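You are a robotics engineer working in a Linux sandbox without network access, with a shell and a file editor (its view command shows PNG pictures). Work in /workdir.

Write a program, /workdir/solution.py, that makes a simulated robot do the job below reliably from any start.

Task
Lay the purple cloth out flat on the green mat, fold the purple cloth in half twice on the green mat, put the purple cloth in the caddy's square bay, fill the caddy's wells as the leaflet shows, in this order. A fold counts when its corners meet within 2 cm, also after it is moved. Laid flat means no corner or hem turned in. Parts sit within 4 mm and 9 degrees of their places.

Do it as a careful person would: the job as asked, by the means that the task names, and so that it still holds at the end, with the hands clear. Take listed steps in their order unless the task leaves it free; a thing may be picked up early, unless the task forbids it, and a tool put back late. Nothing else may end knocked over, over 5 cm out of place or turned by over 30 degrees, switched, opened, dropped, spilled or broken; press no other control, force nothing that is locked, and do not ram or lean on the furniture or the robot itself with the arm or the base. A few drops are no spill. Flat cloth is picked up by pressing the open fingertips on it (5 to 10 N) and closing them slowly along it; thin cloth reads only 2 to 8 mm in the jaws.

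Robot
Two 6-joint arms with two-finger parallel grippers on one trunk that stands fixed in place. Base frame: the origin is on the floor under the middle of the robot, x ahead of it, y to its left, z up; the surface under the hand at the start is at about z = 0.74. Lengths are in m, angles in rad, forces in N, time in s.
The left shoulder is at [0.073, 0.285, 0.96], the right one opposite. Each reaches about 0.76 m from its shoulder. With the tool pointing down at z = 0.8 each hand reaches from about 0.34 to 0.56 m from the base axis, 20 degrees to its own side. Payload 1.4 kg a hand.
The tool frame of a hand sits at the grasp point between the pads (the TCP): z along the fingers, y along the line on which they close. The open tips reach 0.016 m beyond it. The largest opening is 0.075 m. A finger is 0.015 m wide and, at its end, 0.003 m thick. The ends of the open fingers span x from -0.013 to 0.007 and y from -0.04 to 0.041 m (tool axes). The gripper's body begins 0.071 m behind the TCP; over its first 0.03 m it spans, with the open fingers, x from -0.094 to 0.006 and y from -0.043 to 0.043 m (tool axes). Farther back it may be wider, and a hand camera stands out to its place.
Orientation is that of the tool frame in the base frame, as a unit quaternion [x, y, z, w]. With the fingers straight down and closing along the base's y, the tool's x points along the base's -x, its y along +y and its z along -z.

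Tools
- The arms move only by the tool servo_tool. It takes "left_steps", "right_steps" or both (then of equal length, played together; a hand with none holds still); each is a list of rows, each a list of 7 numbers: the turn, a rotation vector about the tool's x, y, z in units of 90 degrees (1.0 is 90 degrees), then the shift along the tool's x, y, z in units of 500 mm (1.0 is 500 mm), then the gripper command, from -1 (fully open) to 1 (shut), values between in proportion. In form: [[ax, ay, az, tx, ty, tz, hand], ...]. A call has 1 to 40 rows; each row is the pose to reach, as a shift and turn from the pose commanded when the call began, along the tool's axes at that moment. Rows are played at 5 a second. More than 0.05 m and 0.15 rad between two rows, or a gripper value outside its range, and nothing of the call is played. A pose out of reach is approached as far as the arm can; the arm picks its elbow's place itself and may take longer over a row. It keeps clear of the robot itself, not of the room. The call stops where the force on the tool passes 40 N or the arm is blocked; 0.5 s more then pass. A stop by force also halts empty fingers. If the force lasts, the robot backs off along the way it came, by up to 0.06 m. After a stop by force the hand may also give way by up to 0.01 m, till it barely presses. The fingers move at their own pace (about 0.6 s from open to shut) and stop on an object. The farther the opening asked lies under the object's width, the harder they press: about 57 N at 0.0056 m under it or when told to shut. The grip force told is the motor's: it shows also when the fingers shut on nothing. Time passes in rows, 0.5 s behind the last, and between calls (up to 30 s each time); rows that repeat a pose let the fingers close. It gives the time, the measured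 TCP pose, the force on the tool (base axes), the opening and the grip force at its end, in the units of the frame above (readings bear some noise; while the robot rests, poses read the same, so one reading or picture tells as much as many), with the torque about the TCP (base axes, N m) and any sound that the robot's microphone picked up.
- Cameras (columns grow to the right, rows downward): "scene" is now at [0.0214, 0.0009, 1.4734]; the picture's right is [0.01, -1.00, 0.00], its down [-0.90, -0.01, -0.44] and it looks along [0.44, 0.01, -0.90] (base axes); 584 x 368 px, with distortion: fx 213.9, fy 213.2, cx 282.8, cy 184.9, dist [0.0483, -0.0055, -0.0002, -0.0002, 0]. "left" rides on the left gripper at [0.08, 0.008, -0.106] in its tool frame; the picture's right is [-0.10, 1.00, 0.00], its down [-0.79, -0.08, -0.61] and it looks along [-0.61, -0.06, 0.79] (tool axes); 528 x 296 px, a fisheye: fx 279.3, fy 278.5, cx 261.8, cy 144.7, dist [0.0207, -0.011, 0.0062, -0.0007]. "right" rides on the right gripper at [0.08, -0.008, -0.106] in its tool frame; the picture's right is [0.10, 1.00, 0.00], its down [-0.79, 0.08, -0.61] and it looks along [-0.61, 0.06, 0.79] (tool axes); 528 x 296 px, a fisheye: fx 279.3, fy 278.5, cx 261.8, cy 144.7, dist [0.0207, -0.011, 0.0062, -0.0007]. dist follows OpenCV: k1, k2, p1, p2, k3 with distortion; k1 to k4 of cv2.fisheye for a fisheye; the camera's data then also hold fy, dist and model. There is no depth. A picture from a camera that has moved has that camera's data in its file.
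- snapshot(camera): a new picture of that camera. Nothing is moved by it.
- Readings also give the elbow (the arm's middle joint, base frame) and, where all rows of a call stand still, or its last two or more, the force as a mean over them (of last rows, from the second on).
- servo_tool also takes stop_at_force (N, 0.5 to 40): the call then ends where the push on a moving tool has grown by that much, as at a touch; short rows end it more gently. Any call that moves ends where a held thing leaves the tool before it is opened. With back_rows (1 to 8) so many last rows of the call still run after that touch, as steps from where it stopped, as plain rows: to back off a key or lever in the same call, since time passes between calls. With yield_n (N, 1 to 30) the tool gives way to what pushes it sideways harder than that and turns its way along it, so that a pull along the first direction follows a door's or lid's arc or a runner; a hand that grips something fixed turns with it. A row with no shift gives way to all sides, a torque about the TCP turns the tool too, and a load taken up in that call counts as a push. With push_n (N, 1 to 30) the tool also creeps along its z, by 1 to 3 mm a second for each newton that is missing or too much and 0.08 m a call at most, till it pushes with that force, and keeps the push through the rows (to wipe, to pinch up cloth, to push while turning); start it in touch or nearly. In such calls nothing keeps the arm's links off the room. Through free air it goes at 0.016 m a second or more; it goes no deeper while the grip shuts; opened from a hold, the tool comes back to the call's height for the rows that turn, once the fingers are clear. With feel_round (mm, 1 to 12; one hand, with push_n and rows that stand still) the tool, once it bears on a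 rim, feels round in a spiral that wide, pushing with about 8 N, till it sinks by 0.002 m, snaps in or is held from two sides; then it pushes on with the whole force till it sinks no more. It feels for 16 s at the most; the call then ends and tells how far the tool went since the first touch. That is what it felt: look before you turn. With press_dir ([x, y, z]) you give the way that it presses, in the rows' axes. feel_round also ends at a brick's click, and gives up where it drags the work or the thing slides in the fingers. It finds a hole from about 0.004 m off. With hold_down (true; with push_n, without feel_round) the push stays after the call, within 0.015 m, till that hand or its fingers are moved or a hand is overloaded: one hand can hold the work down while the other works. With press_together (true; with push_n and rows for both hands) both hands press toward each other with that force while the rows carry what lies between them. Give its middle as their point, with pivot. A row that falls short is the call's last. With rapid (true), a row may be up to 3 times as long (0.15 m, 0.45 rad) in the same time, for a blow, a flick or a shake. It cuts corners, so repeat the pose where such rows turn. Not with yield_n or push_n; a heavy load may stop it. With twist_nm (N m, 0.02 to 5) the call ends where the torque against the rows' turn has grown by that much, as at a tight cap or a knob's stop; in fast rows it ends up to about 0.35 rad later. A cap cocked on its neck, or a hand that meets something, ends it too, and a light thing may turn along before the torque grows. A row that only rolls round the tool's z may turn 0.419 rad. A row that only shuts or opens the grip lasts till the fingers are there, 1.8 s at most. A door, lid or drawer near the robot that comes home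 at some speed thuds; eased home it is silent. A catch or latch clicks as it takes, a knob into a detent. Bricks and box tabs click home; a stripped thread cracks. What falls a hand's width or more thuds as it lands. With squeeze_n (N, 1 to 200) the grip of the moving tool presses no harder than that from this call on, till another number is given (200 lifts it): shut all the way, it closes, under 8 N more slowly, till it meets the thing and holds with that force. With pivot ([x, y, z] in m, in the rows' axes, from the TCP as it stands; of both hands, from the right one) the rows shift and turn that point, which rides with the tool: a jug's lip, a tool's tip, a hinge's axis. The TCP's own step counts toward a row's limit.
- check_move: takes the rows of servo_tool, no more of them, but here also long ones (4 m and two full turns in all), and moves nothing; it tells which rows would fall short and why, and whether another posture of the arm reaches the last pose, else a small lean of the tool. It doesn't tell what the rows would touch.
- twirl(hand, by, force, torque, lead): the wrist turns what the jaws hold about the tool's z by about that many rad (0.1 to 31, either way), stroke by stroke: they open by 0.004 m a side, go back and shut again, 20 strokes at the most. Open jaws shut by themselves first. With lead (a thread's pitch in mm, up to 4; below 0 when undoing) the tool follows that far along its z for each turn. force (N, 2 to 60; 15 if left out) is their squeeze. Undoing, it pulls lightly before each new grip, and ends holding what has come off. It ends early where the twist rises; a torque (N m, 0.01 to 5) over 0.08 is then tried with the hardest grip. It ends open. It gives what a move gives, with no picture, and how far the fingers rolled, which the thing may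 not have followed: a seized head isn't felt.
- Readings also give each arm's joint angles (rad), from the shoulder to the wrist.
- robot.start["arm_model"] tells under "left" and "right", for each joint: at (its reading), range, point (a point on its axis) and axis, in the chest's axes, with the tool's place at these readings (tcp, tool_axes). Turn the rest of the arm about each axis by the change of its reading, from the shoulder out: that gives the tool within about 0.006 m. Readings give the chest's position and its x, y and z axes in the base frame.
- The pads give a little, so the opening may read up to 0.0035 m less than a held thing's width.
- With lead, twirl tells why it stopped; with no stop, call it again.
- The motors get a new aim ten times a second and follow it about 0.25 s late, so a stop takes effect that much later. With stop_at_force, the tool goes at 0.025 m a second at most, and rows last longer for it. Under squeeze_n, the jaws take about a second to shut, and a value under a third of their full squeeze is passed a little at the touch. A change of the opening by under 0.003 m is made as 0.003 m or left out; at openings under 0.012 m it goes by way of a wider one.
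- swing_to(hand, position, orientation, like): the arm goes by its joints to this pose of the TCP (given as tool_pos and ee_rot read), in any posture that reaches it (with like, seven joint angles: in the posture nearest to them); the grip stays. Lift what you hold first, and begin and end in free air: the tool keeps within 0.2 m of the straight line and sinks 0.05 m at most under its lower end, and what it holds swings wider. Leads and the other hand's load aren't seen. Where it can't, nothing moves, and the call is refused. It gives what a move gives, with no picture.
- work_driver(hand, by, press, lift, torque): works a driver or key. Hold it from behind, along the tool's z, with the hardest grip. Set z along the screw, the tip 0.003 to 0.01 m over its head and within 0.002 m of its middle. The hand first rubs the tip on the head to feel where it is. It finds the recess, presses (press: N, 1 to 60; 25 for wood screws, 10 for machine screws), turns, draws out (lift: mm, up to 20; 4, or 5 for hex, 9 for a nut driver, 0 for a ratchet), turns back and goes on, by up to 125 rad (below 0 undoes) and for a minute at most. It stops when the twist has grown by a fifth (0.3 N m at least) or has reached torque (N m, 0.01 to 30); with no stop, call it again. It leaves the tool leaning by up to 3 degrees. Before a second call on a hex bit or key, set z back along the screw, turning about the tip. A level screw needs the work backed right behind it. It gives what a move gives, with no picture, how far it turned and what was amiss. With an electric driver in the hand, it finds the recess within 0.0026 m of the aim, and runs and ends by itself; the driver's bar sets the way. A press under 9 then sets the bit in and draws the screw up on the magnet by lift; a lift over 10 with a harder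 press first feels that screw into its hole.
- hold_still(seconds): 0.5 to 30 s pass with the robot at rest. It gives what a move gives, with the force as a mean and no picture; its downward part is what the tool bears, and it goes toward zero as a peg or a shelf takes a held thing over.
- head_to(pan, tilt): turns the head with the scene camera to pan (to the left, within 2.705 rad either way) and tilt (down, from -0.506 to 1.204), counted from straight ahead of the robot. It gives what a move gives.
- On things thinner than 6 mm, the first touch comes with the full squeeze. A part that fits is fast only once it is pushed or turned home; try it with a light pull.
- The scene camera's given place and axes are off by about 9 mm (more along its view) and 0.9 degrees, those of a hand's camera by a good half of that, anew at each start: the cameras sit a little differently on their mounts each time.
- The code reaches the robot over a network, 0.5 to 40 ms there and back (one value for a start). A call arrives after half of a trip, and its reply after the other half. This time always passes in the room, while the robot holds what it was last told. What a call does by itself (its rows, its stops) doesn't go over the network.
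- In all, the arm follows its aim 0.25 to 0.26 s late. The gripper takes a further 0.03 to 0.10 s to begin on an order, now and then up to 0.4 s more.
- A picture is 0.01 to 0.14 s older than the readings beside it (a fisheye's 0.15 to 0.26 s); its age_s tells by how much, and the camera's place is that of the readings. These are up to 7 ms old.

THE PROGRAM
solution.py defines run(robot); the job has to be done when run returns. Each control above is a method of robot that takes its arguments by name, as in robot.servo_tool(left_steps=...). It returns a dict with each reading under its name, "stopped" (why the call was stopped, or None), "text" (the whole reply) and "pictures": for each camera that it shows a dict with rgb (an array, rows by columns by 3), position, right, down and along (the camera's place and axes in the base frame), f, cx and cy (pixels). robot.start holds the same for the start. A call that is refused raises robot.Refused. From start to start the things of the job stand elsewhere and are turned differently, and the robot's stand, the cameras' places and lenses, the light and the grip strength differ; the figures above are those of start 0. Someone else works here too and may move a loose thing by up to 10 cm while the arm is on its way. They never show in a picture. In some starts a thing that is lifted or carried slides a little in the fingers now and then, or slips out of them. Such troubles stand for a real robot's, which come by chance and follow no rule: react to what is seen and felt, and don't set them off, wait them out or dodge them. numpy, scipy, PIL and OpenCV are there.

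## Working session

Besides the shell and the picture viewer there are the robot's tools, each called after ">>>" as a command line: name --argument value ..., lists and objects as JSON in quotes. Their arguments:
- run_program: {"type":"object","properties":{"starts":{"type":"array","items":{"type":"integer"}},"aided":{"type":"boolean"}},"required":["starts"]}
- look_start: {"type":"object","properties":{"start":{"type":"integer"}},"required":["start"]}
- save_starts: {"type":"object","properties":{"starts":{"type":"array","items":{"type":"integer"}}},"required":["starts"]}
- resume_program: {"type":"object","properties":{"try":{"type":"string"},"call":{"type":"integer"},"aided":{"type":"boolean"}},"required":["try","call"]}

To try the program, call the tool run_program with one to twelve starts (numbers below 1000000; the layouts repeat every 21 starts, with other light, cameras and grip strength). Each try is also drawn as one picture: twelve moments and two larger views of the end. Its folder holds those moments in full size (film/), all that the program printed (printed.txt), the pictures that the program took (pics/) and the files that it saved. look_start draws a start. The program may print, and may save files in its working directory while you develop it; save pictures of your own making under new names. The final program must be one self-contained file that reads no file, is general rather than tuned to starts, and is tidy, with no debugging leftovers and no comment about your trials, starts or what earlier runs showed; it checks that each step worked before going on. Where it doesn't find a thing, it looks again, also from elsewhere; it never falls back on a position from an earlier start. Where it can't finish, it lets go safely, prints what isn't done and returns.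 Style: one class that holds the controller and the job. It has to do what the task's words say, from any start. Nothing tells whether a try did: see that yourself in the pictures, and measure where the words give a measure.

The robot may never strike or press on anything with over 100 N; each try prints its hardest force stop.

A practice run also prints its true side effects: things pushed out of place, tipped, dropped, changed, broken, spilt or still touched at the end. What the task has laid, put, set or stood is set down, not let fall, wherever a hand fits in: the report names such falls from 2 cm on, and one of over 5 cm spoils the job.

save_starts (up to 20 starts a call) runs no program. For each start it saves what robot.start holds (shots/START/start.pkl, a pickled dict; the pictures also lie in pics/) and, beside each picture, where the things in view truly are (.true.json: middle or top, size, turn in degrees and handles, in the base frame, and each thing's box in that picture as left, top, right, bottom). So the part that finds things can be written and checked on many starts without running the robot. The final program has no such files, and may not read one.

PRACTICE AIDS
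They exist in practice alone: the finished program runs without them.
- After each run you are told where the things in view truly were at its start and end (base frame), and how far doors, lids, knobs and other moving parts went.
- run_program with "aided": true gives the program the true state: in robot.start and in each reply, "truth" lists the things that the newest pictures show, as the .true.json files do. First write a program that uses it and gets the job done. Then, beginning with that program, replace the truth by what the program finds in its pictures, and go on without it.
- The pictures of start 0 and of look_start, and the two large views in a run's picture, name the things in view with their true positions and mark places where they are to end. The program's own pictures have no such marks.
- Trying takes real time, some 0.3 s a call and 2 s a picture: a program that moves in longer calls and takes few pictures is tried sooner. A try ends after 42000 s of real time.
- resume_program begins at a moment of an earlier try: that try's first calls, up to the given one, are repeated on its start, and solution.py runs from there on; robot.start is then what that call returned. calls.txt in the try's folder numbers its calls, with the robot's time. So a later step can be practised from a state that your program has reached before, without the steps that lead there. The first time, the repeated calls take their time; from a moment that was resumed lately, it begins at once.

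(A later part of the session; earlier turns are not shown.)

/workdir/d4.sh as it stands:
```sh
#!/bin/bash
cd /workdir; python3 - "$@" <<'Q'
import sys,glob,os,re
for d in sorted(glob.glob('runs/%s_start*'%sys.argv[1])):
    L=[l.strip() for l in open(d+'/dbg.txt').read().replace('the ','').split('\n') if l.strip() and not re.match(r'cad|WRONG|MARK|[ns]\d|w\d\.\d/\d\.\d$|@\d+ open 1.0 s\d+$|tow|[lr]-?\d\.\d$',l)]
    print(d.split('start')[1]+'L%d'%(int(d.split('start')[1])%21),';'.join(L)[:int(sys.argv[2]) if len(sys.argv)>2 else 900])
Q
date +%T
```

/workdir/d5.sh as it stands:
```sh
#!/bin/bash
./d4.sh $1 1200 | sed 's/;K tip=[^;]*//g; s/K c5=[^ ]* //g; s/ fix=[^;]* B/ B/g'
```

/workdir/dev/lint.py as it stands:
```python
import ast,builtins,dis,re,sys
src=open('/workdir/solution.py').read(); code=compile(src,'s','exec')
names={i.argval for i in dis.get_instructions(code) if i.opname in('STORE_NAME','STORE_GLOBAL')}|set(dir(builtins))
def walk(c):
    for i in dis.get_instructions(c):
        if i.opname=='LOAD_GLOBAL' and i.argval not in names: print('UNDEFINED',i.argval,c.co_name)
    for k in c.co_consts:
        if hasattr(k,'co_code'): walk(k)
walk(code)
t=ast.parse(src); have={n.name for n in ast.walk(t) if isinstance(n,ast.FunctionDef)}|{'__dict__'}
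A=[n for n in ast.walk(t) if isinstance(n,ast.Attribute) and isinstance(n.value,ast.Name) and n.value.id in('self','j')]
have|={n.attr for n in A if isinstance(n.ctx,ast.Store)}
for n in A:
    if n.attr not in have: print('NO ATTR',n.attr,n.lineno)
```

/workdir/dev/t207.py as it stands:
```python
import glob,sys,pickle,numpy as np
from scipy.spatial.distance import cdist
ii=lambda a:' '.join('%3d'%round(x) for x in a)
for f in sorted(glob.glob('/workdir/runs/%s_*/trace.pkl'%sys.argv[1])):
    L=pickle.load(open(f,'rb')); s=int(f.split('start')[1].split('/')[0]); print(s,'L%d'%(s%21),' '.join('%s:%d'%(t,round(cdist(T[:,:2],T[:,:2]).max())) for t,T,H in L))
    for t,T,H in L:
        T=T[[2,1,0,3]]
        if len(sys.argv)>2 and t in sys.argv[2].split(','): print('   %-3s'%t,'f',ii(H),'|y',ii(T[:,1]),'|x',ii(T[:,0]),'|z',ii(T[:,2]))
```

>>> run_program --starts '[764,765,766,767,768,769,770,771,772,773,774,775]' --aided true

```text
start 764: the program ran to its end; ended at 349 s after 219 calls; force stops 0; side effects: none; picture: runs/238_start764/film.png
truly, at the start (base frame, m): purple cloth middle [0.429, 0.107, 0.749], its own corners [[0.517, 0.046, 0.762], [0.253, 0.159, 0.766], [0.308, 0.148, 0.748], [0.598, 0.133, 0.743]], 43% lying open; green mat top [0.495, 0.394, 0.741], turned -93.0 degrees; caddy's square bay top [0.5, -0.085, 0.745], turned -93.0 degrees; wax tin middle [0.306, -0.125, 0.76], turned 164.0 degrees; chrome paste tin middle [0.352, -0.001, 0.76], turned 111.0 degrees; alloy polish bottle middle [0.244, -0.031, 0.782], turned 36.0 degrees; touch-up paint bottle middle [0.243, -0.194, 0.77], turned -21.0 degrees; visor spray bottle middle [0.348, -0.193, 0.785], turned 21.0 degrees; saddle soap bottle middle [0.261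, -0.256, 0.78], turned -136.0 degrees; spoke brush middle [0.338, -0.313, 0.777], turned -81.0 degrees; caddy middle [0.496, -0.146, 0.755], turned -93.0 degrees
truly, at the end (base frame, m):

start 765: the program ran to its end; ended at 244 s after 133 calls; force stops 0; side effects: pk cloth is still touched; picture: runs/238_start765/film.png
truly, at the start (base frame, m): purple cloth middle [0.444, 0.077, 0.749], its own corners [[0.552, 0.077, 0.762], [0.27, 0.02, 0.766], [0.322, 0.042, 0.748], [0.568, 0.195, 0.743]], 43% lying open; green mat top [0.335, 0.351, 0.741], turned -58.0 degrees; caddy's square bay top [0.612, -0.041, 0.745], turned -58.0 degrees; wax tin middle [0.456, -0.142, 0.76], turned 160.0 degrees; chrome paste tin middle [0.543, -0.28, 0.76], turned -63.0 degrees; alloy polish bottle middle [0.486, -0.214, 0.782], turned 154.0 degrees; touch-up paint bottle middle [0.546, -0.206, 0.77], turned -146.0 degrees; visor spray bottle middle [0.487, -0.337, 0.785], turned -43.0 degrees; saddle soap bottle middle [0.374, -0.101, 0.78], turned -163.0 degrees; spoke brush middle [0.415, -0.217, 0.777], turned 168.0 degrees
truly, at the end (base frame, m): purple cloth middle [0.384, 0.342, 0.745], its own corners [[0.332, 0.152, 0.75], [0.182, 0.412, 0.751], [0.455, 0.532, 0.745], [0.574, 0.254, 0.744]], 98% lying open; green mat top [0.335, 0.351, 0.741], turned -58.0 degrees; orange t-shirt middle [0.009, 0.606, 0.778], its own corners (two of the hem, then the upper outer ends) [[-0.053, 0.567, 0.741], [0.0, 0.616, 0.741], [0.105, 0.553, 0.741], [-0.077, 0.651, 0.741]], the middle of its top edge [0.082, 0.638, 0.747], 19% lying open; folded blue t-shirt middle [0.215, 0.735, 0.75], turned -60.0 degrees; folded yellow t-shirt middle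 [0.201, 0.736, 0.771], turned -57.0 degrees

start 766: the program ran to its end; ended at 334 s after 221 calls; force stops 0; side effects: none; picture: runs/238_start766/film.png
truly, at the start (base frame, m): purple cloth middle [0.482, 0.069, 0.749], its own corners [[0.571, 0.008, 0.762], [0.306, 0.12, 0.766], [0.362, 0.109, 0.748], [0.652, 0.096, 0.743]], 43% lying open; green mat top [0.548, 0.356, 0.741], turned -93.0 degrees; caddy's square bay top [0.554, -0.123, 0.745], turned -93.0 degrees; wax tin middle [0.314, -0.125, 0.76], turned -27.0 degrees; chrome paste tin middle [0.35, -0.248, 0.76], turned -39.0 degrees; alloy polish bottle middle [0.312, -0.05, 0.782], turned 32.0 degrees; touch-up paint bottle middle [0.354, -0.328, 0.77], turned 153.0 degrees; visor spray bottle middle [0.404, -0.327, 0.785], turned -62.0 degrees; saddle soap bottle middle [0.417, -0.05, 0.78], turned 150.0 degrees; spoke brush middle [0.394, -0.154, 0.777], turned 117.0 degrees; caddy middle [0.551, -0.184, 0.755], turned -93.0 degrees
truly, at the end (base frame, m):

start 767: the program ran to its end; ended at 314 s after 214 calls; force stops 0; side effects: none; picture: runs/238_start767/film.png
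truly, at the start (base frame, m): purple cloth middle [0.531, -0.209, 0.749], its own corners [[0.628, -0.255, 0.762], [0.349, -0.187, 0.766], [0.405, -0.189, 0.748], [0.693, -0.155, 0.743]], 43% lying open; green mat top [0.549, 0.085, 0.741], turned -83.0 degrees; caddy's square bay top [0.633, -0.387, 0.745], turned -83.0 degrees; wax tin middle [0.412, -0.489, 0.76], turned 68.0 degrees; chrome paste tin middle [0.462, -0.358, 0.76], turned -9.0 degrees; alloy polish bottle middle [0.499, -0.573, 0.782], turned 27.0 degrees; touch-up paint bottle middle [0.444, -0.639, 0.77], turned 32.0 degrees; visor spray bottle middle [0.435, -0.583, 0.785], turned -165.0 degrees; saddle soap bottle middle [0.396, -0.343, 0.78], turned -105.0 degrees; spoke brush middle [0.495, -0.501, 0.777], turned 171.0 degrees
truly, at the end (base frame, m):

start 768: the program ran to its end; ended at 317 s after 215 calls; force stops 0; side effects: none; picture: runs/238_start768/film.png
truly, at the start (base frame, m): purple cloth middle [0.425, -0.22, 0.749], its own corners [[0.515, -0.279, 0.762], [0.247, -0.174, 0.766], [0.303, -0.184, 0.748], [0.593, -0.188, 0.743]], 43% lying open; green mat top [0.481, 0.069, 0.741], turned -91.0 degrees; caddy's square bay top [0.502, -0.41, 0.745], turned -91.0 degrees; wax tin middle [0.354, -0.432, 0.76], turned -89.0 degrees; chrome paste tin middle [0.328, -0.62, 0.76], turned 100.0 degrees; alloy polish bottle middle [0.352, -0.337, 0.782], turned -26.0 degrees; touch-up paint bottle middle [0.353, -0.501, 0.77], turned -58.0 degrees; visor spray bottle middle [0.259, -0.597, 0.785], turned 107.0 degrees; saddle soap bottle middle [0.26, -0.447, 0.78], turned 88.0 degrees; spoke brush middle [0.245, -0.385, 0.777], turned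 -16.0 degrees; caddy middle [0.501, -0.471, 0.755], turned -91.0 degrees
truly, at the end (base frame, m):

start 769: the program ran to its end; ended at 333 s after 210 calls; force stops 0; side effects: none; picture: runs/238_start769/film.png
truly, at the start (base frame, m): purple cloth middle [0.466, -0.227, 0.749], its own corners [[0.565, -0.271, 0.762], [0.284, -0.21, 0.766], [0.341, -0.21, 0.748], [0.628, -0.17, 0.744]], 42% lying open; green mat top [0.499, 0.062, 0.741], turned -82.0 degrees; caddy's square bay top [0.593, -0.408, 0.745], turned -82.0 degrees; wax tin middle [0.367, -0.499, 0.76], turned 136.0 degrees; chrome paste tin middle [0.439, -0.627, 0.76], turned 69.0 degrees; alloy polish bottle middle [0.345, -0.366, 0.782], turned -81.0 degrees; touch-up paint bottle middle [0.451, -0.516, 0.77], turned -21.0 degrees; visor spray bottle middle [0.41, -0.563, 0.785], turned -87.0 degrees; saddle soap bottle middle [0.43, -0.404, 0.78], turned 171.0 degrees; spoke brush middle [0.334, -0.569, 0.777], turned 102.0 degrees
truly, at the end (base frame, m):

start 770: the program ran to its end; ended at 341 s after 225 calls; force stops 0; side effects: none; picture: runs/238_start770/film.png
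truly, at the start (base frame, m): purple cloth middle [0.511, 0.047, 0.749], its own corners [[0.604, -0.008, 0.762], [0.332, 0.086, 0.766], [0.388, 0.079, 0.748], [0.678, 0.085, 0.743]], 43% lying open; green mat top [0.557, 0.338, 0.741], turned -89.0 degrees; caddy's square bay top [0.596, -0.14, 0.745], turned -89.0 degrees; wax tin middle [0.418, -0.08, 0.76], turned -17.0 degrees; chrome paste tin middle [0.442, -0.241, 0.76], turned 85.0 degrees; alloy polish bottle middle [0.447, -0.323, 0.782], turned -72.0 degrees; touch-up paint bottle middle [0.341, -0.212, 0.77], turned 87.0 degrees; visor spray bottle middle [0.353, -0.359, 0.785], turned 80.0 degrees; saddle soap bottle middle [0.401, -0.165, 0.78], turned -20.0 degrees; spoke brush middle [0.331, -0.023, 0.777], turned 53.0 degrees; caddy middle [0.597, -0.201, 0.755], turned -89.0 degrees
truly, at the end (base frame, m):

start 771: the program ran to its end; ended at 348 s after 224 calls; force stops 0; side effects: none; picture: runs/238_start771/film.png
truly, at the start (base frame, m): purple cloth middle [0.52, 0.054, 0.749], its own corners [[0.604, -0.013, 0.762], [0.348, 0.118, 0.766], [0.402, 0.103, 0.748], [0.69, 0.069, 0.743]], 43% lying open; green mat top [0.606, 0.336, 0.741], turned -97.0 degrees; caddy's square bay top [0.577, -0.143, 0.745], turned -97.0 degrees; wax tin middle [0.334, -0.17, 0.76], turned -175.0 degrees; chrome paste tin middle [0.393, -0.343, 0.76], turned -31.0 degrees; alloy polish bottle middle [0.401, -0.262, 0.782], turned 119.0 degrees; touch-up paint bottle middle [0.326, -0.303, 0.77], turned -99.0 degrees; visor spray bottle middle [0.313, -0.243, 0.785], turned 140.0 degrees; saddle soap bottle middle [0.358, -0.074, 0.78], turned 42.0 degrees; spoke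 brush middle [0.417, -0.145, 0.777], turned -44.0 degrees; caddy middle [0.57, -0.203, 0.755], turned -97.0 degrees
truly, at the end (base frame, m):

start 772: the program ran to its end; ended at 318 s after 225 calls; force stops 0; side effects: none; picture: runs/238_start772/film.png
truly, at the start (base frame, m): purple cloth middle [0.491, -0.181, 0.749], its own corners [[0.589, -0.226, 0.762], [0.309, -0.16, 0.766], [0.366, -0.162, 0.748], [0.654, -0.126, 0.743]], 43% lying open; green mat top [0.507, 0.113, 0.741], turned -83.0 degrees; caddy's square bay top [0.595, -0.358, 0.745], turned -83.0 degrees; wax tin middle [0.443, -0.524, 0.76], turned 32.0 degrees; chrome paste tin middle [0.367, -0.46, 0.76], turned -83.0 degrees; alloy polish bottle middle [0.317, -0.226, 0.782], turned -176.0 degrees; touch-up paint bottle middle [0.448, -0.423, 0.77], turned -144.0 degrees; visor spray bottle middle [0.449, -0.604, 0.785], turned -143.0 degrees; saddle soap bottle middle [0.365, -0.396, 0.78], turned 143.0 degrees; spoke brush middle [0.441, -0.335, 0.777], turned 30.0 degrees
truly, at the end (base frame, m):

start 773: the program ran to its end; ended at 343 s after 224 calls; force stops 0; side effects: none; picture: runs/238_start773/film.png
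truly, at the start (base frame, m): purple cloth middle [0.489, 0.094, 0.749], its own corners [[0.573, 0.027, 0.762], [0.317, 0.157, 0.766], [0.371, 0.142, 0.748], [0.659, 0.109, 0.743]], 43% lying open; green mat top [0.574, 0.376, 0.741], turned -97.0 degrees; caddy's square bay top [0.547, -0.103, 0.745], turned -97.0 degrees; wax tin middle [0.394, -0.046, 0.76], turned 115.0 degrees; chrome paste tin middle [0.305, -0.215, 0.76], turned 105.0 degrees; alloy polish bottle middle [0.362, -0.145, 0.782], turned 16.0 degrees; touch-up paint bottle middle [0.297, -0.124, 0.77], turned 53.0 degrees; visor spray bottle middle [0.376, -0.301, 0.785], turned -156.0 degrees; saddle soap bottle middle [0.306, -0.041, 0.78], turned -69.0 degrees; spoke brush middle [0.387, -0.24, 0.777], turned -69.0 degrees; caddy middle [0.54, -0.163, 0.755], turned -97.0 degrees
truly, at the end (base frame, m):

start 774: the program ran to its end; ended at 314 s after 216 calls; force stops 0; side effects: none; picture: runs/238_start774/film.png
truly, at the start (base frame, m): purple cloth middle [0.41, -0.176, 0.749], its own corners [[0.506, -0.225, 0.762], [0.229, -0.147, 0.766], [0.286, -0.151, 0.748], [0.575, -0.128, 0.743]], 43% lying open; green mat top [0.439, 0.117, 0.741], turned -85.0 degrees; caddy's square bay top [0.506, -0.357, 0.745], turned -85.0 degrees; wax tin middle [0.338, -0.324, 0.76], turned -78.0 degrees; chrome paste tin middle [0.366, -0.425, 0.76], turned -81.0 degrees; alloy polish bottle middle [0.303, -0.437, 0.782], turned -162.0 degrees; touch-up paint bottle middle [0.307, -0.499, 0.77], turned 20.0 degrees; visor spray bottle middle [0.368, -0.494, 0.785], turned -38.0 degrees; saddle soap bottle middle [0.232, -0.352, 0.78], turned 24.0 degrees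; spoke brush middle [0.323, -0.565, 0.777], turned 166.0 degrees; caddy middle [0.511, -0.418, 0.755], turned -85.0 degrees
truly, at the end (base frame, m):

start 775: the program ran to its end; ended at 361 s after 233 calls; force stops 0; side effects: none; picture: runs/238_start775/film.png
truly, at the start (base frame, m): purple cloth middle [0.477, 0.059, 0.749], its own corners [[0.584, 0.065, 0.762], [0.306, -0.009, 0.766], [0.357, 0.016, 0.748], [0.594, 0.184, 0.743]], 43% lying open; green mat top [0.352, 0.326, 0.741], turned -55.0 degrees; caddy's square bay top [0.651, -0.049, 0.745], turned -55.0 degrees; wax tin middle [0.549, -0.165, 0.76], turned -64.0 degrees; chrome paste tin middle [0.569, -0.356, 0.76], turned 127.0 degrees; alloy polish bottle middle [0.506, -0.255, 0.782], turned -2.0 degrees; touch-up paint bottle middle [0.423, -0.13, 0.77], turned 67.0 degrees; visor spray bottle middle [0.578, -0.227, 0.785], turned 84.0 degrees; saddle soap bottle middle [0.474, -0.201, 0.78], turned 53.0 degrees; spoke brush middle [0.474, -0.079, 0.777], turned 132.0 degrees
truly, at the end (base frame, m):
```

```bash
cd /workdir && ./d5.sh 238; python3 dev/t207.py 238 m,m3,b,b3,be
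```

```text
764L8 @79 open 0.99 s292;hem(51 -7 23);@111 A10/14 B0/10;w6.5;sur=6.9 B0 C-10;pat8;@170 A16/10 B0/9 D14/9 M19;w9.2;@195 A8/18 B-2/12 D11/16 M20;pat21(-85 69);@214 A7/12 B0/9 D11/11 M16;C(-84 46) 0.78
765L9 @74 open 0.93 s280 NOTFLAT;w3.0;@91 open 0.93 s272 NOTFLAT;w3.5;@106 open 0.88 s260 NOTFLAT;EXC Trouble('left hand cannot reach [0.2, 0.38, 0.81]') ['experiment:2355', 'pack_cloth:1784', 'lay_flat:1775', 'survey_cloth:1250', 'park:987', 'rise:974', 'follow:923', 'reach:856', 'reach:856', 'reach:856', 'reach:856', 'reach:856', 'reach:856', 'reach:857']
766L10 hem(66 -15 93);@109 A-1/19 B-1/13;w7.2;sur=10.3 B1 C-13;pat14;@170 A0/7 B-1/9 D6/14 M15;w7.9;@193 A-9/2 B-3/9 D-2/6 M9;pat21(-76 78);@216 A-13/-2 B-3/2 D-5/3 M13;C(-68 64) 0.779
767L11 hem(47 -6 19);@109 A0/17 B-1/13;w7.8;sur=10.2 B-0 C-11;pat16;@162 A10/8 B1/8 D5/11 M13;w7.0;@186 A1/14 B-2/10 D4/11 M14;pat21(-80 84);@209 A-1/21 B-1/16 D2/18 M21;C(-73 55) 0.78
768L12 !54 3l held thing left too;hem(60 -14 47);@111 A3/15 B-3/10;w7.4;sur=6.7 B0 C-9;pat10;@163 A16/7 B-2/7 D7/6 M18;w7.7;@188 A12/10 B-1/10 D6/7 M16;pat21(-70 75);@210 A9/1 B-2/3 D2/-1 M11;C(-67 61) 0.779
769L13 @80 open 0.99 s285;hem(54 -7 29);@112 A-2/20 B-3/15;w6.8;sur=12.5 B-0 C-15;pat17;@161 A8/10 B2/12 D11/12 M16;w7.6;@185 A4/17 B0/13 D11/6 M17;pat21(-77 84);@205 A3/23 B-1/17 D11/14 M23;C(-74 59) 0.777
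770L14 @77 open 0.98 s280;hem(59 -14 85);@110 A5/14 B0/10;w6.5;sur=6.7 B1 C-9;pat14;@173 A19/11 B0/7 D3/5 M22;w7.2;@198 A6/14 B-1/7 D-5/3 M16;pat21(-84 71);@220 A5/3 B0/-5 D-5/-3 M12;C(-88 49) 0.782
771L15 hem(55 -15 62);@111 A7/11 B-1/5;w8.0;sur=1.6 B-1 C-5;pat9;@174 A7/9 B3/3 D6/5 M11;w8.3;@197 A6/9 B3/-13 D3/-4 M22;pat21(-83 76);@219 A5/9 B1/-9 D2/1 M18;C(-76 60) 0.782
772L16 hem(55 -8 38);@111 A-4/16 B1/12;w6.7;sur=9.4 B-1 C-11;pat15;@174 A2/10 B1/9 D4/12 M13;w8.3;@198 A1/15 B0/8 D6/11 M15;pat21(-84 75);@220 A-1/21 B0/16 D4/19 M21;C(-82 42) 0.779
773L17 @79 open 0.98 s292;hem(61 -13 64);@113 A1/14 B-4/6;w6.6;sur=7.3 B-1 C-8;pat10;@176 A9/9 B-4/4 D9/9 M14;w8.3;@204 A3/11 B-4/7 D5/7 M11;pat21(-81 76);NOPAT finger was held up beside cloth;@219 A3/11 B-4/7 D5/7 M11;C(-74 63) 0.779
774L18 hem(52 1 10);@105 A-3/14 B-3/11;w7.0;sur=9.5 B0 C-10;pat10;@164 A4/7 B-1/7 D4/7 M8;w8.0;@188 A5/18 B0/11 D7/12 M19;pat21(-70 80);@211 A5/20 B0/13 D6/14 M21;C(-69 54) 0.78
775L19 @75 open 0.99 s289;w3.8;@92 open 0.89 s270 NOTFLAT;hem(62 -7 70);@125 A2/16 B2/10;w7.6;sur=5.8 B0 C-8;pat12;@184 A11/5 B0/8 D16/9 M18;w8.0;@208 A4/11 B-2/8 D13/12 M18;pat21(-84 84);@228 A2/16 B-2/12 D12/17 M21;C(-77 62) 0.782
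20:57:14
764 L8 m:21 m2:21 m3:19 me:19 b:20 b2:20 b3:17 be:16
   m   f  24 -28 131 |y  -9   1   1  -1 |x   2   2  20  17 |z   8  15  15  21
   m3  f  15  -2   4 |y -10  -7  -7  -8 |x   2   2  21  17 |z   7  17  17  23
   b   f   1 -57 130 |y -22  -9  -3  -5 |x   1  -2   9  11 |z   5  13  14  20
   b3  f  16 -15   5 |y -23 -21 -25 -25 |x   1   5  15  18 |z   7  18  20  27
   be  f  17  -2  44 |y -23 -14 -10 -11 |x   1   0   7  11 |z   6  12  16  21
766 L10 m:20 m2:20 m3:9 me:15 b:9 b2:9 b3:13 be:13
   m   f   1 -35 133 |y -15  -1  -5   2 |x   2   2   6  13 |z   4  11  16  22
   m3  f  16  -8   5 |y -15 -13 -15 -15 |x   2   2   6  11 |z   4  14  19  25
   b   f   1 -57 131 |y -12  -3 -10  -6 |x   7   4  -1   6 |z   3  12  15  20
   b3  f  16 -14   5 |y -18 -21 -25 -24 |x  10   7  -1   8 |z   8  16  17  24
   be  f  17  -3  45 |y -14 -13 -17 -12 |x   9   6  -4   4 |z   3  10  14  19
767 L11 m:19 m2:19 m3:13 me:13 b:14 b2:14 b3:10 be:20
   m   f   1 -39 130 |y -15  -3  -2   0 |x   0   1  14  10 |z   3  10  15  19
   m3  f  17 -11   3 |y -15 -14 -17 -18 |x   0   0  13   9 |z   3  11  16  20
   b   f -24 -41 128 |y -13  -2   1  -2 |x   8   6  10  12 |z   3   9  14  20
   b3  f  15 -15   4 |y -32 -28 -22 -24 |x   7   7  11  14 |z   3   6   5  13
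   be  f  16  -1  46 |y -30 -13  -9 -12 |x   7   6   6  16 |z   3   4   9  52
768 L12 m:21 m2:21 m3:18 me:17 b:16 b2:16 b3:15 be:11
   m   f  14 -43 131 |y -10   0   1  -4 |x   1   0  18   9 |z   3  15  16  20
   m3  f  16  -4   4 |y -10  -9 -11 -13 |x   1   1  19  10 |z   3  15  17  22
   b   f   3 -45 136 |y -11  -1  -1  -4 |x   3   2  15   9 |z   3  12  16  20
   b3  f  18 -15   4 |y -20 -22 -26 -26 |x   1  -1  13   6 |z   3  10  13  19
   be  f  21  -5  46 |y -14 -11 -13 -15 |x   3   1  12   5 |z   3  10  15  20
769 L13 m:22 m2:22 m3:14 me:17 b:17 b2:17 b3:13 be:23
   m   f   4 -49 128 |y -17  -2  -3   1 |x  -1  -1   8  11 |z   3  12  17  23
   m3  f  17  -9   5 |y -17 -14 -17 -17 |x  -1   0   9  13 |z   3  16  18  24
   b   f -26 -39 125 |y -17  -3   0 -11 |x   4   3   7  14 |z   3  12  16  22
   b3  f  15 -15   5 |y -30 -21 -17 -25 |x   4   3   9  15 |z   3   2   2  19
   be  f  17  -4  45 |y -26  -8  -3 -12 |x   3   3   7  14 |z   3   8  10  19
770 L14 m:30 m2:30 m3:24 me:22 b:16 b2:16 b3:13 be:12
   m   f  -8 -35 132 |y -14  -4   3  -5 |x   0   1  25   6 |z   4  14  16  19
   m3  f  16  -6   3 |y -14 -14 -14 -14 |x   0   2  24   5 |z   4  15  17  20
   b   f -10 -63 132 |y -19 -12  -5 -16 |x  -3  -4   3  -8 |z  14  27  22  33
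   b3  f  16 -14   2 |y -23 -36 -28 -33 |x  -4  -3   3  -7 |z  14  27  22  35
   be  f  16  -4  43 |y -22 -27 -19 -25 |x  -4  -4   2  -9 |z  14  28  25  37
771 L15 m:12 m2:12 m3:10 me:11 b:22 b2:22 b3:9 be:19
   m   f   2 -37 132 |y -10  -5  -2  -6 |x   2   3  11   8 |z   3  11  15  21
   m3  f  15  -3   5 |y -10  -9 -11 -12 |x   2   6  12  10 |z   3  13  19  26
   b   f   9 -59 122 |y -10 -23  -2 -14 |x   6   9  12   9 |z   3  11  11  20
   b3  f  17 -14   7 |y -19 -27 -21 -27 |x   9   9  17  12 |z   9  17  14  29
   be  f  17  -2  44 |y -16 -25  -7 -15 |x   7   8  12   9 |z   3  11   8  19
772 L16 m:18 m2:18 m3:8 me:12 b:15 b2:14 b3:11 be:21
   m   f  -5 -40 133 |y -14  -3   0   1 |x   0   1   7   8 |z   4   9  14  22
   m3  f  18  -9   4 |y -14 -13 -15 -16 |x   0   1   7   8 |z   3   8  14  23
   b   f -21 -43 129 |y -16  -8  -1  -4 |x   5   5   6  12 |z   3   8  12  20
   b3  f  14 -14   4 |y -37 -31 -26 -28 |x   4   3   5  11 |z   3   6   7  17
   be  f  16  -2  44 |y -33 -17 -12 -22 |x   2   2   1  19 |z   3   3   7  60
773 L17 m:19 m2:19 m3:15 me:14 b:12 be:12
   m   f  12 -37 124 |y  -9  -2   3   1 |x   2   0  17  14 |z   3  13  14  21
   m3  f  18  -4   3 |y  -9  -8 -11 -12 |x   2   2  17  15 |z   3  15  16  23
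   b   f   4 -67 133 |y -13  -5  -1  -5 |x   7   3  10  12 |z   3  11  14  20
   be  f  11   7  20 |y -13  -5  -1  -5 |x   7   3  10  12 |z   3  11  14  20
774 L18 m:14 m2:14 m3:8 me:8 b:19 b2:18 b3:12 be:20
   m   f  17 -39 145 |y  -9   1   3   1 |x   1  -1   7   6 |z   5  12  16  24
   m3  f  15  -4   4 |y  -9  -8 -10 -12 |x   1   0   7   6 |z   5  11  16  25
   b   f   3 -46 124 |y -19  -7   0  -6 |x   3   3   8  10 |z   4  12  15  21
   b3  f  15 -15   4 |y -31 -26 -21 -26 |x   1   1   6   9 |z   7  10   9  21
   be  f  17  -4  44 |y -25 -12  -6 -11 |x   1   1   5   7 |z   4  10  12  19
775 L19 m:23 m2:23 m3:19 me:19 b:17 b2:18 b3:19 be:21
   m   f -18 -36 142 |y -13  -3  -4   3 |x   1   2  14  17 |z   3  14  16  26
   m3  f  16  -7   3 |y -14 -10 -13 -15 |x   2   0  14  18 |z   3  11  13  24
   b   f -52 -41 136 |y -13  -6  -3  -2 |x   8   6  12  21 |z   3  12  15  21
   b3  f  16 -15   4 |y -31 -26 -21 -21 |x   8   7  13  24 |z   3   4   5  10
   be  f  17  -2  44 |y -21  -9  -6  -4 |x   8   6  10  20 |z   3   7  11  16
```

```bash
cd /workdir && ls && wc -l src/*.py && cat mk.sh && cat d5.sh
```

```text
__pycache__
d2.sh
d3.sh
d4.sh
d5.sh
dbg.sh
dd.sh
dev
f2.npy
mk.sh
pics
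runs
safe_169.py
safe_219.py
safe_220.py
safe_233.py
safe_236.py
shots
solution.py
src
src_216
src_236
start0
stow.pkl
stow2.pkl
view
   116 src/p0_head.py
   261 src/p1_geo.py
   416 src/p2_vis.py
   350 src/p3_ctl.py
   102 src/p3z_world.py
   558 src/p4_cloth.py
   342 src/p5_parts.py
    32 src/p6_job.py
     4 src/tail.py
  2181 total
#!/bin/bash
# usage: mk.sh [experiment file]
cd /workdir
if [ -n "$1" ]; then cat src/p*.py dev/devtools.py "$@" > solution.py; else cat src/p*.py src/tail.py > solution.py; fi
python3 -m py_compile solution.py
python3 dev/lint.py
#!/bin/bash
./d4.sh $1 1200 | sed 's/;K tip=[^;]*//g; s/K c5=[^ ]* //g; s/ fix=[^;]* B/ B/g'
```

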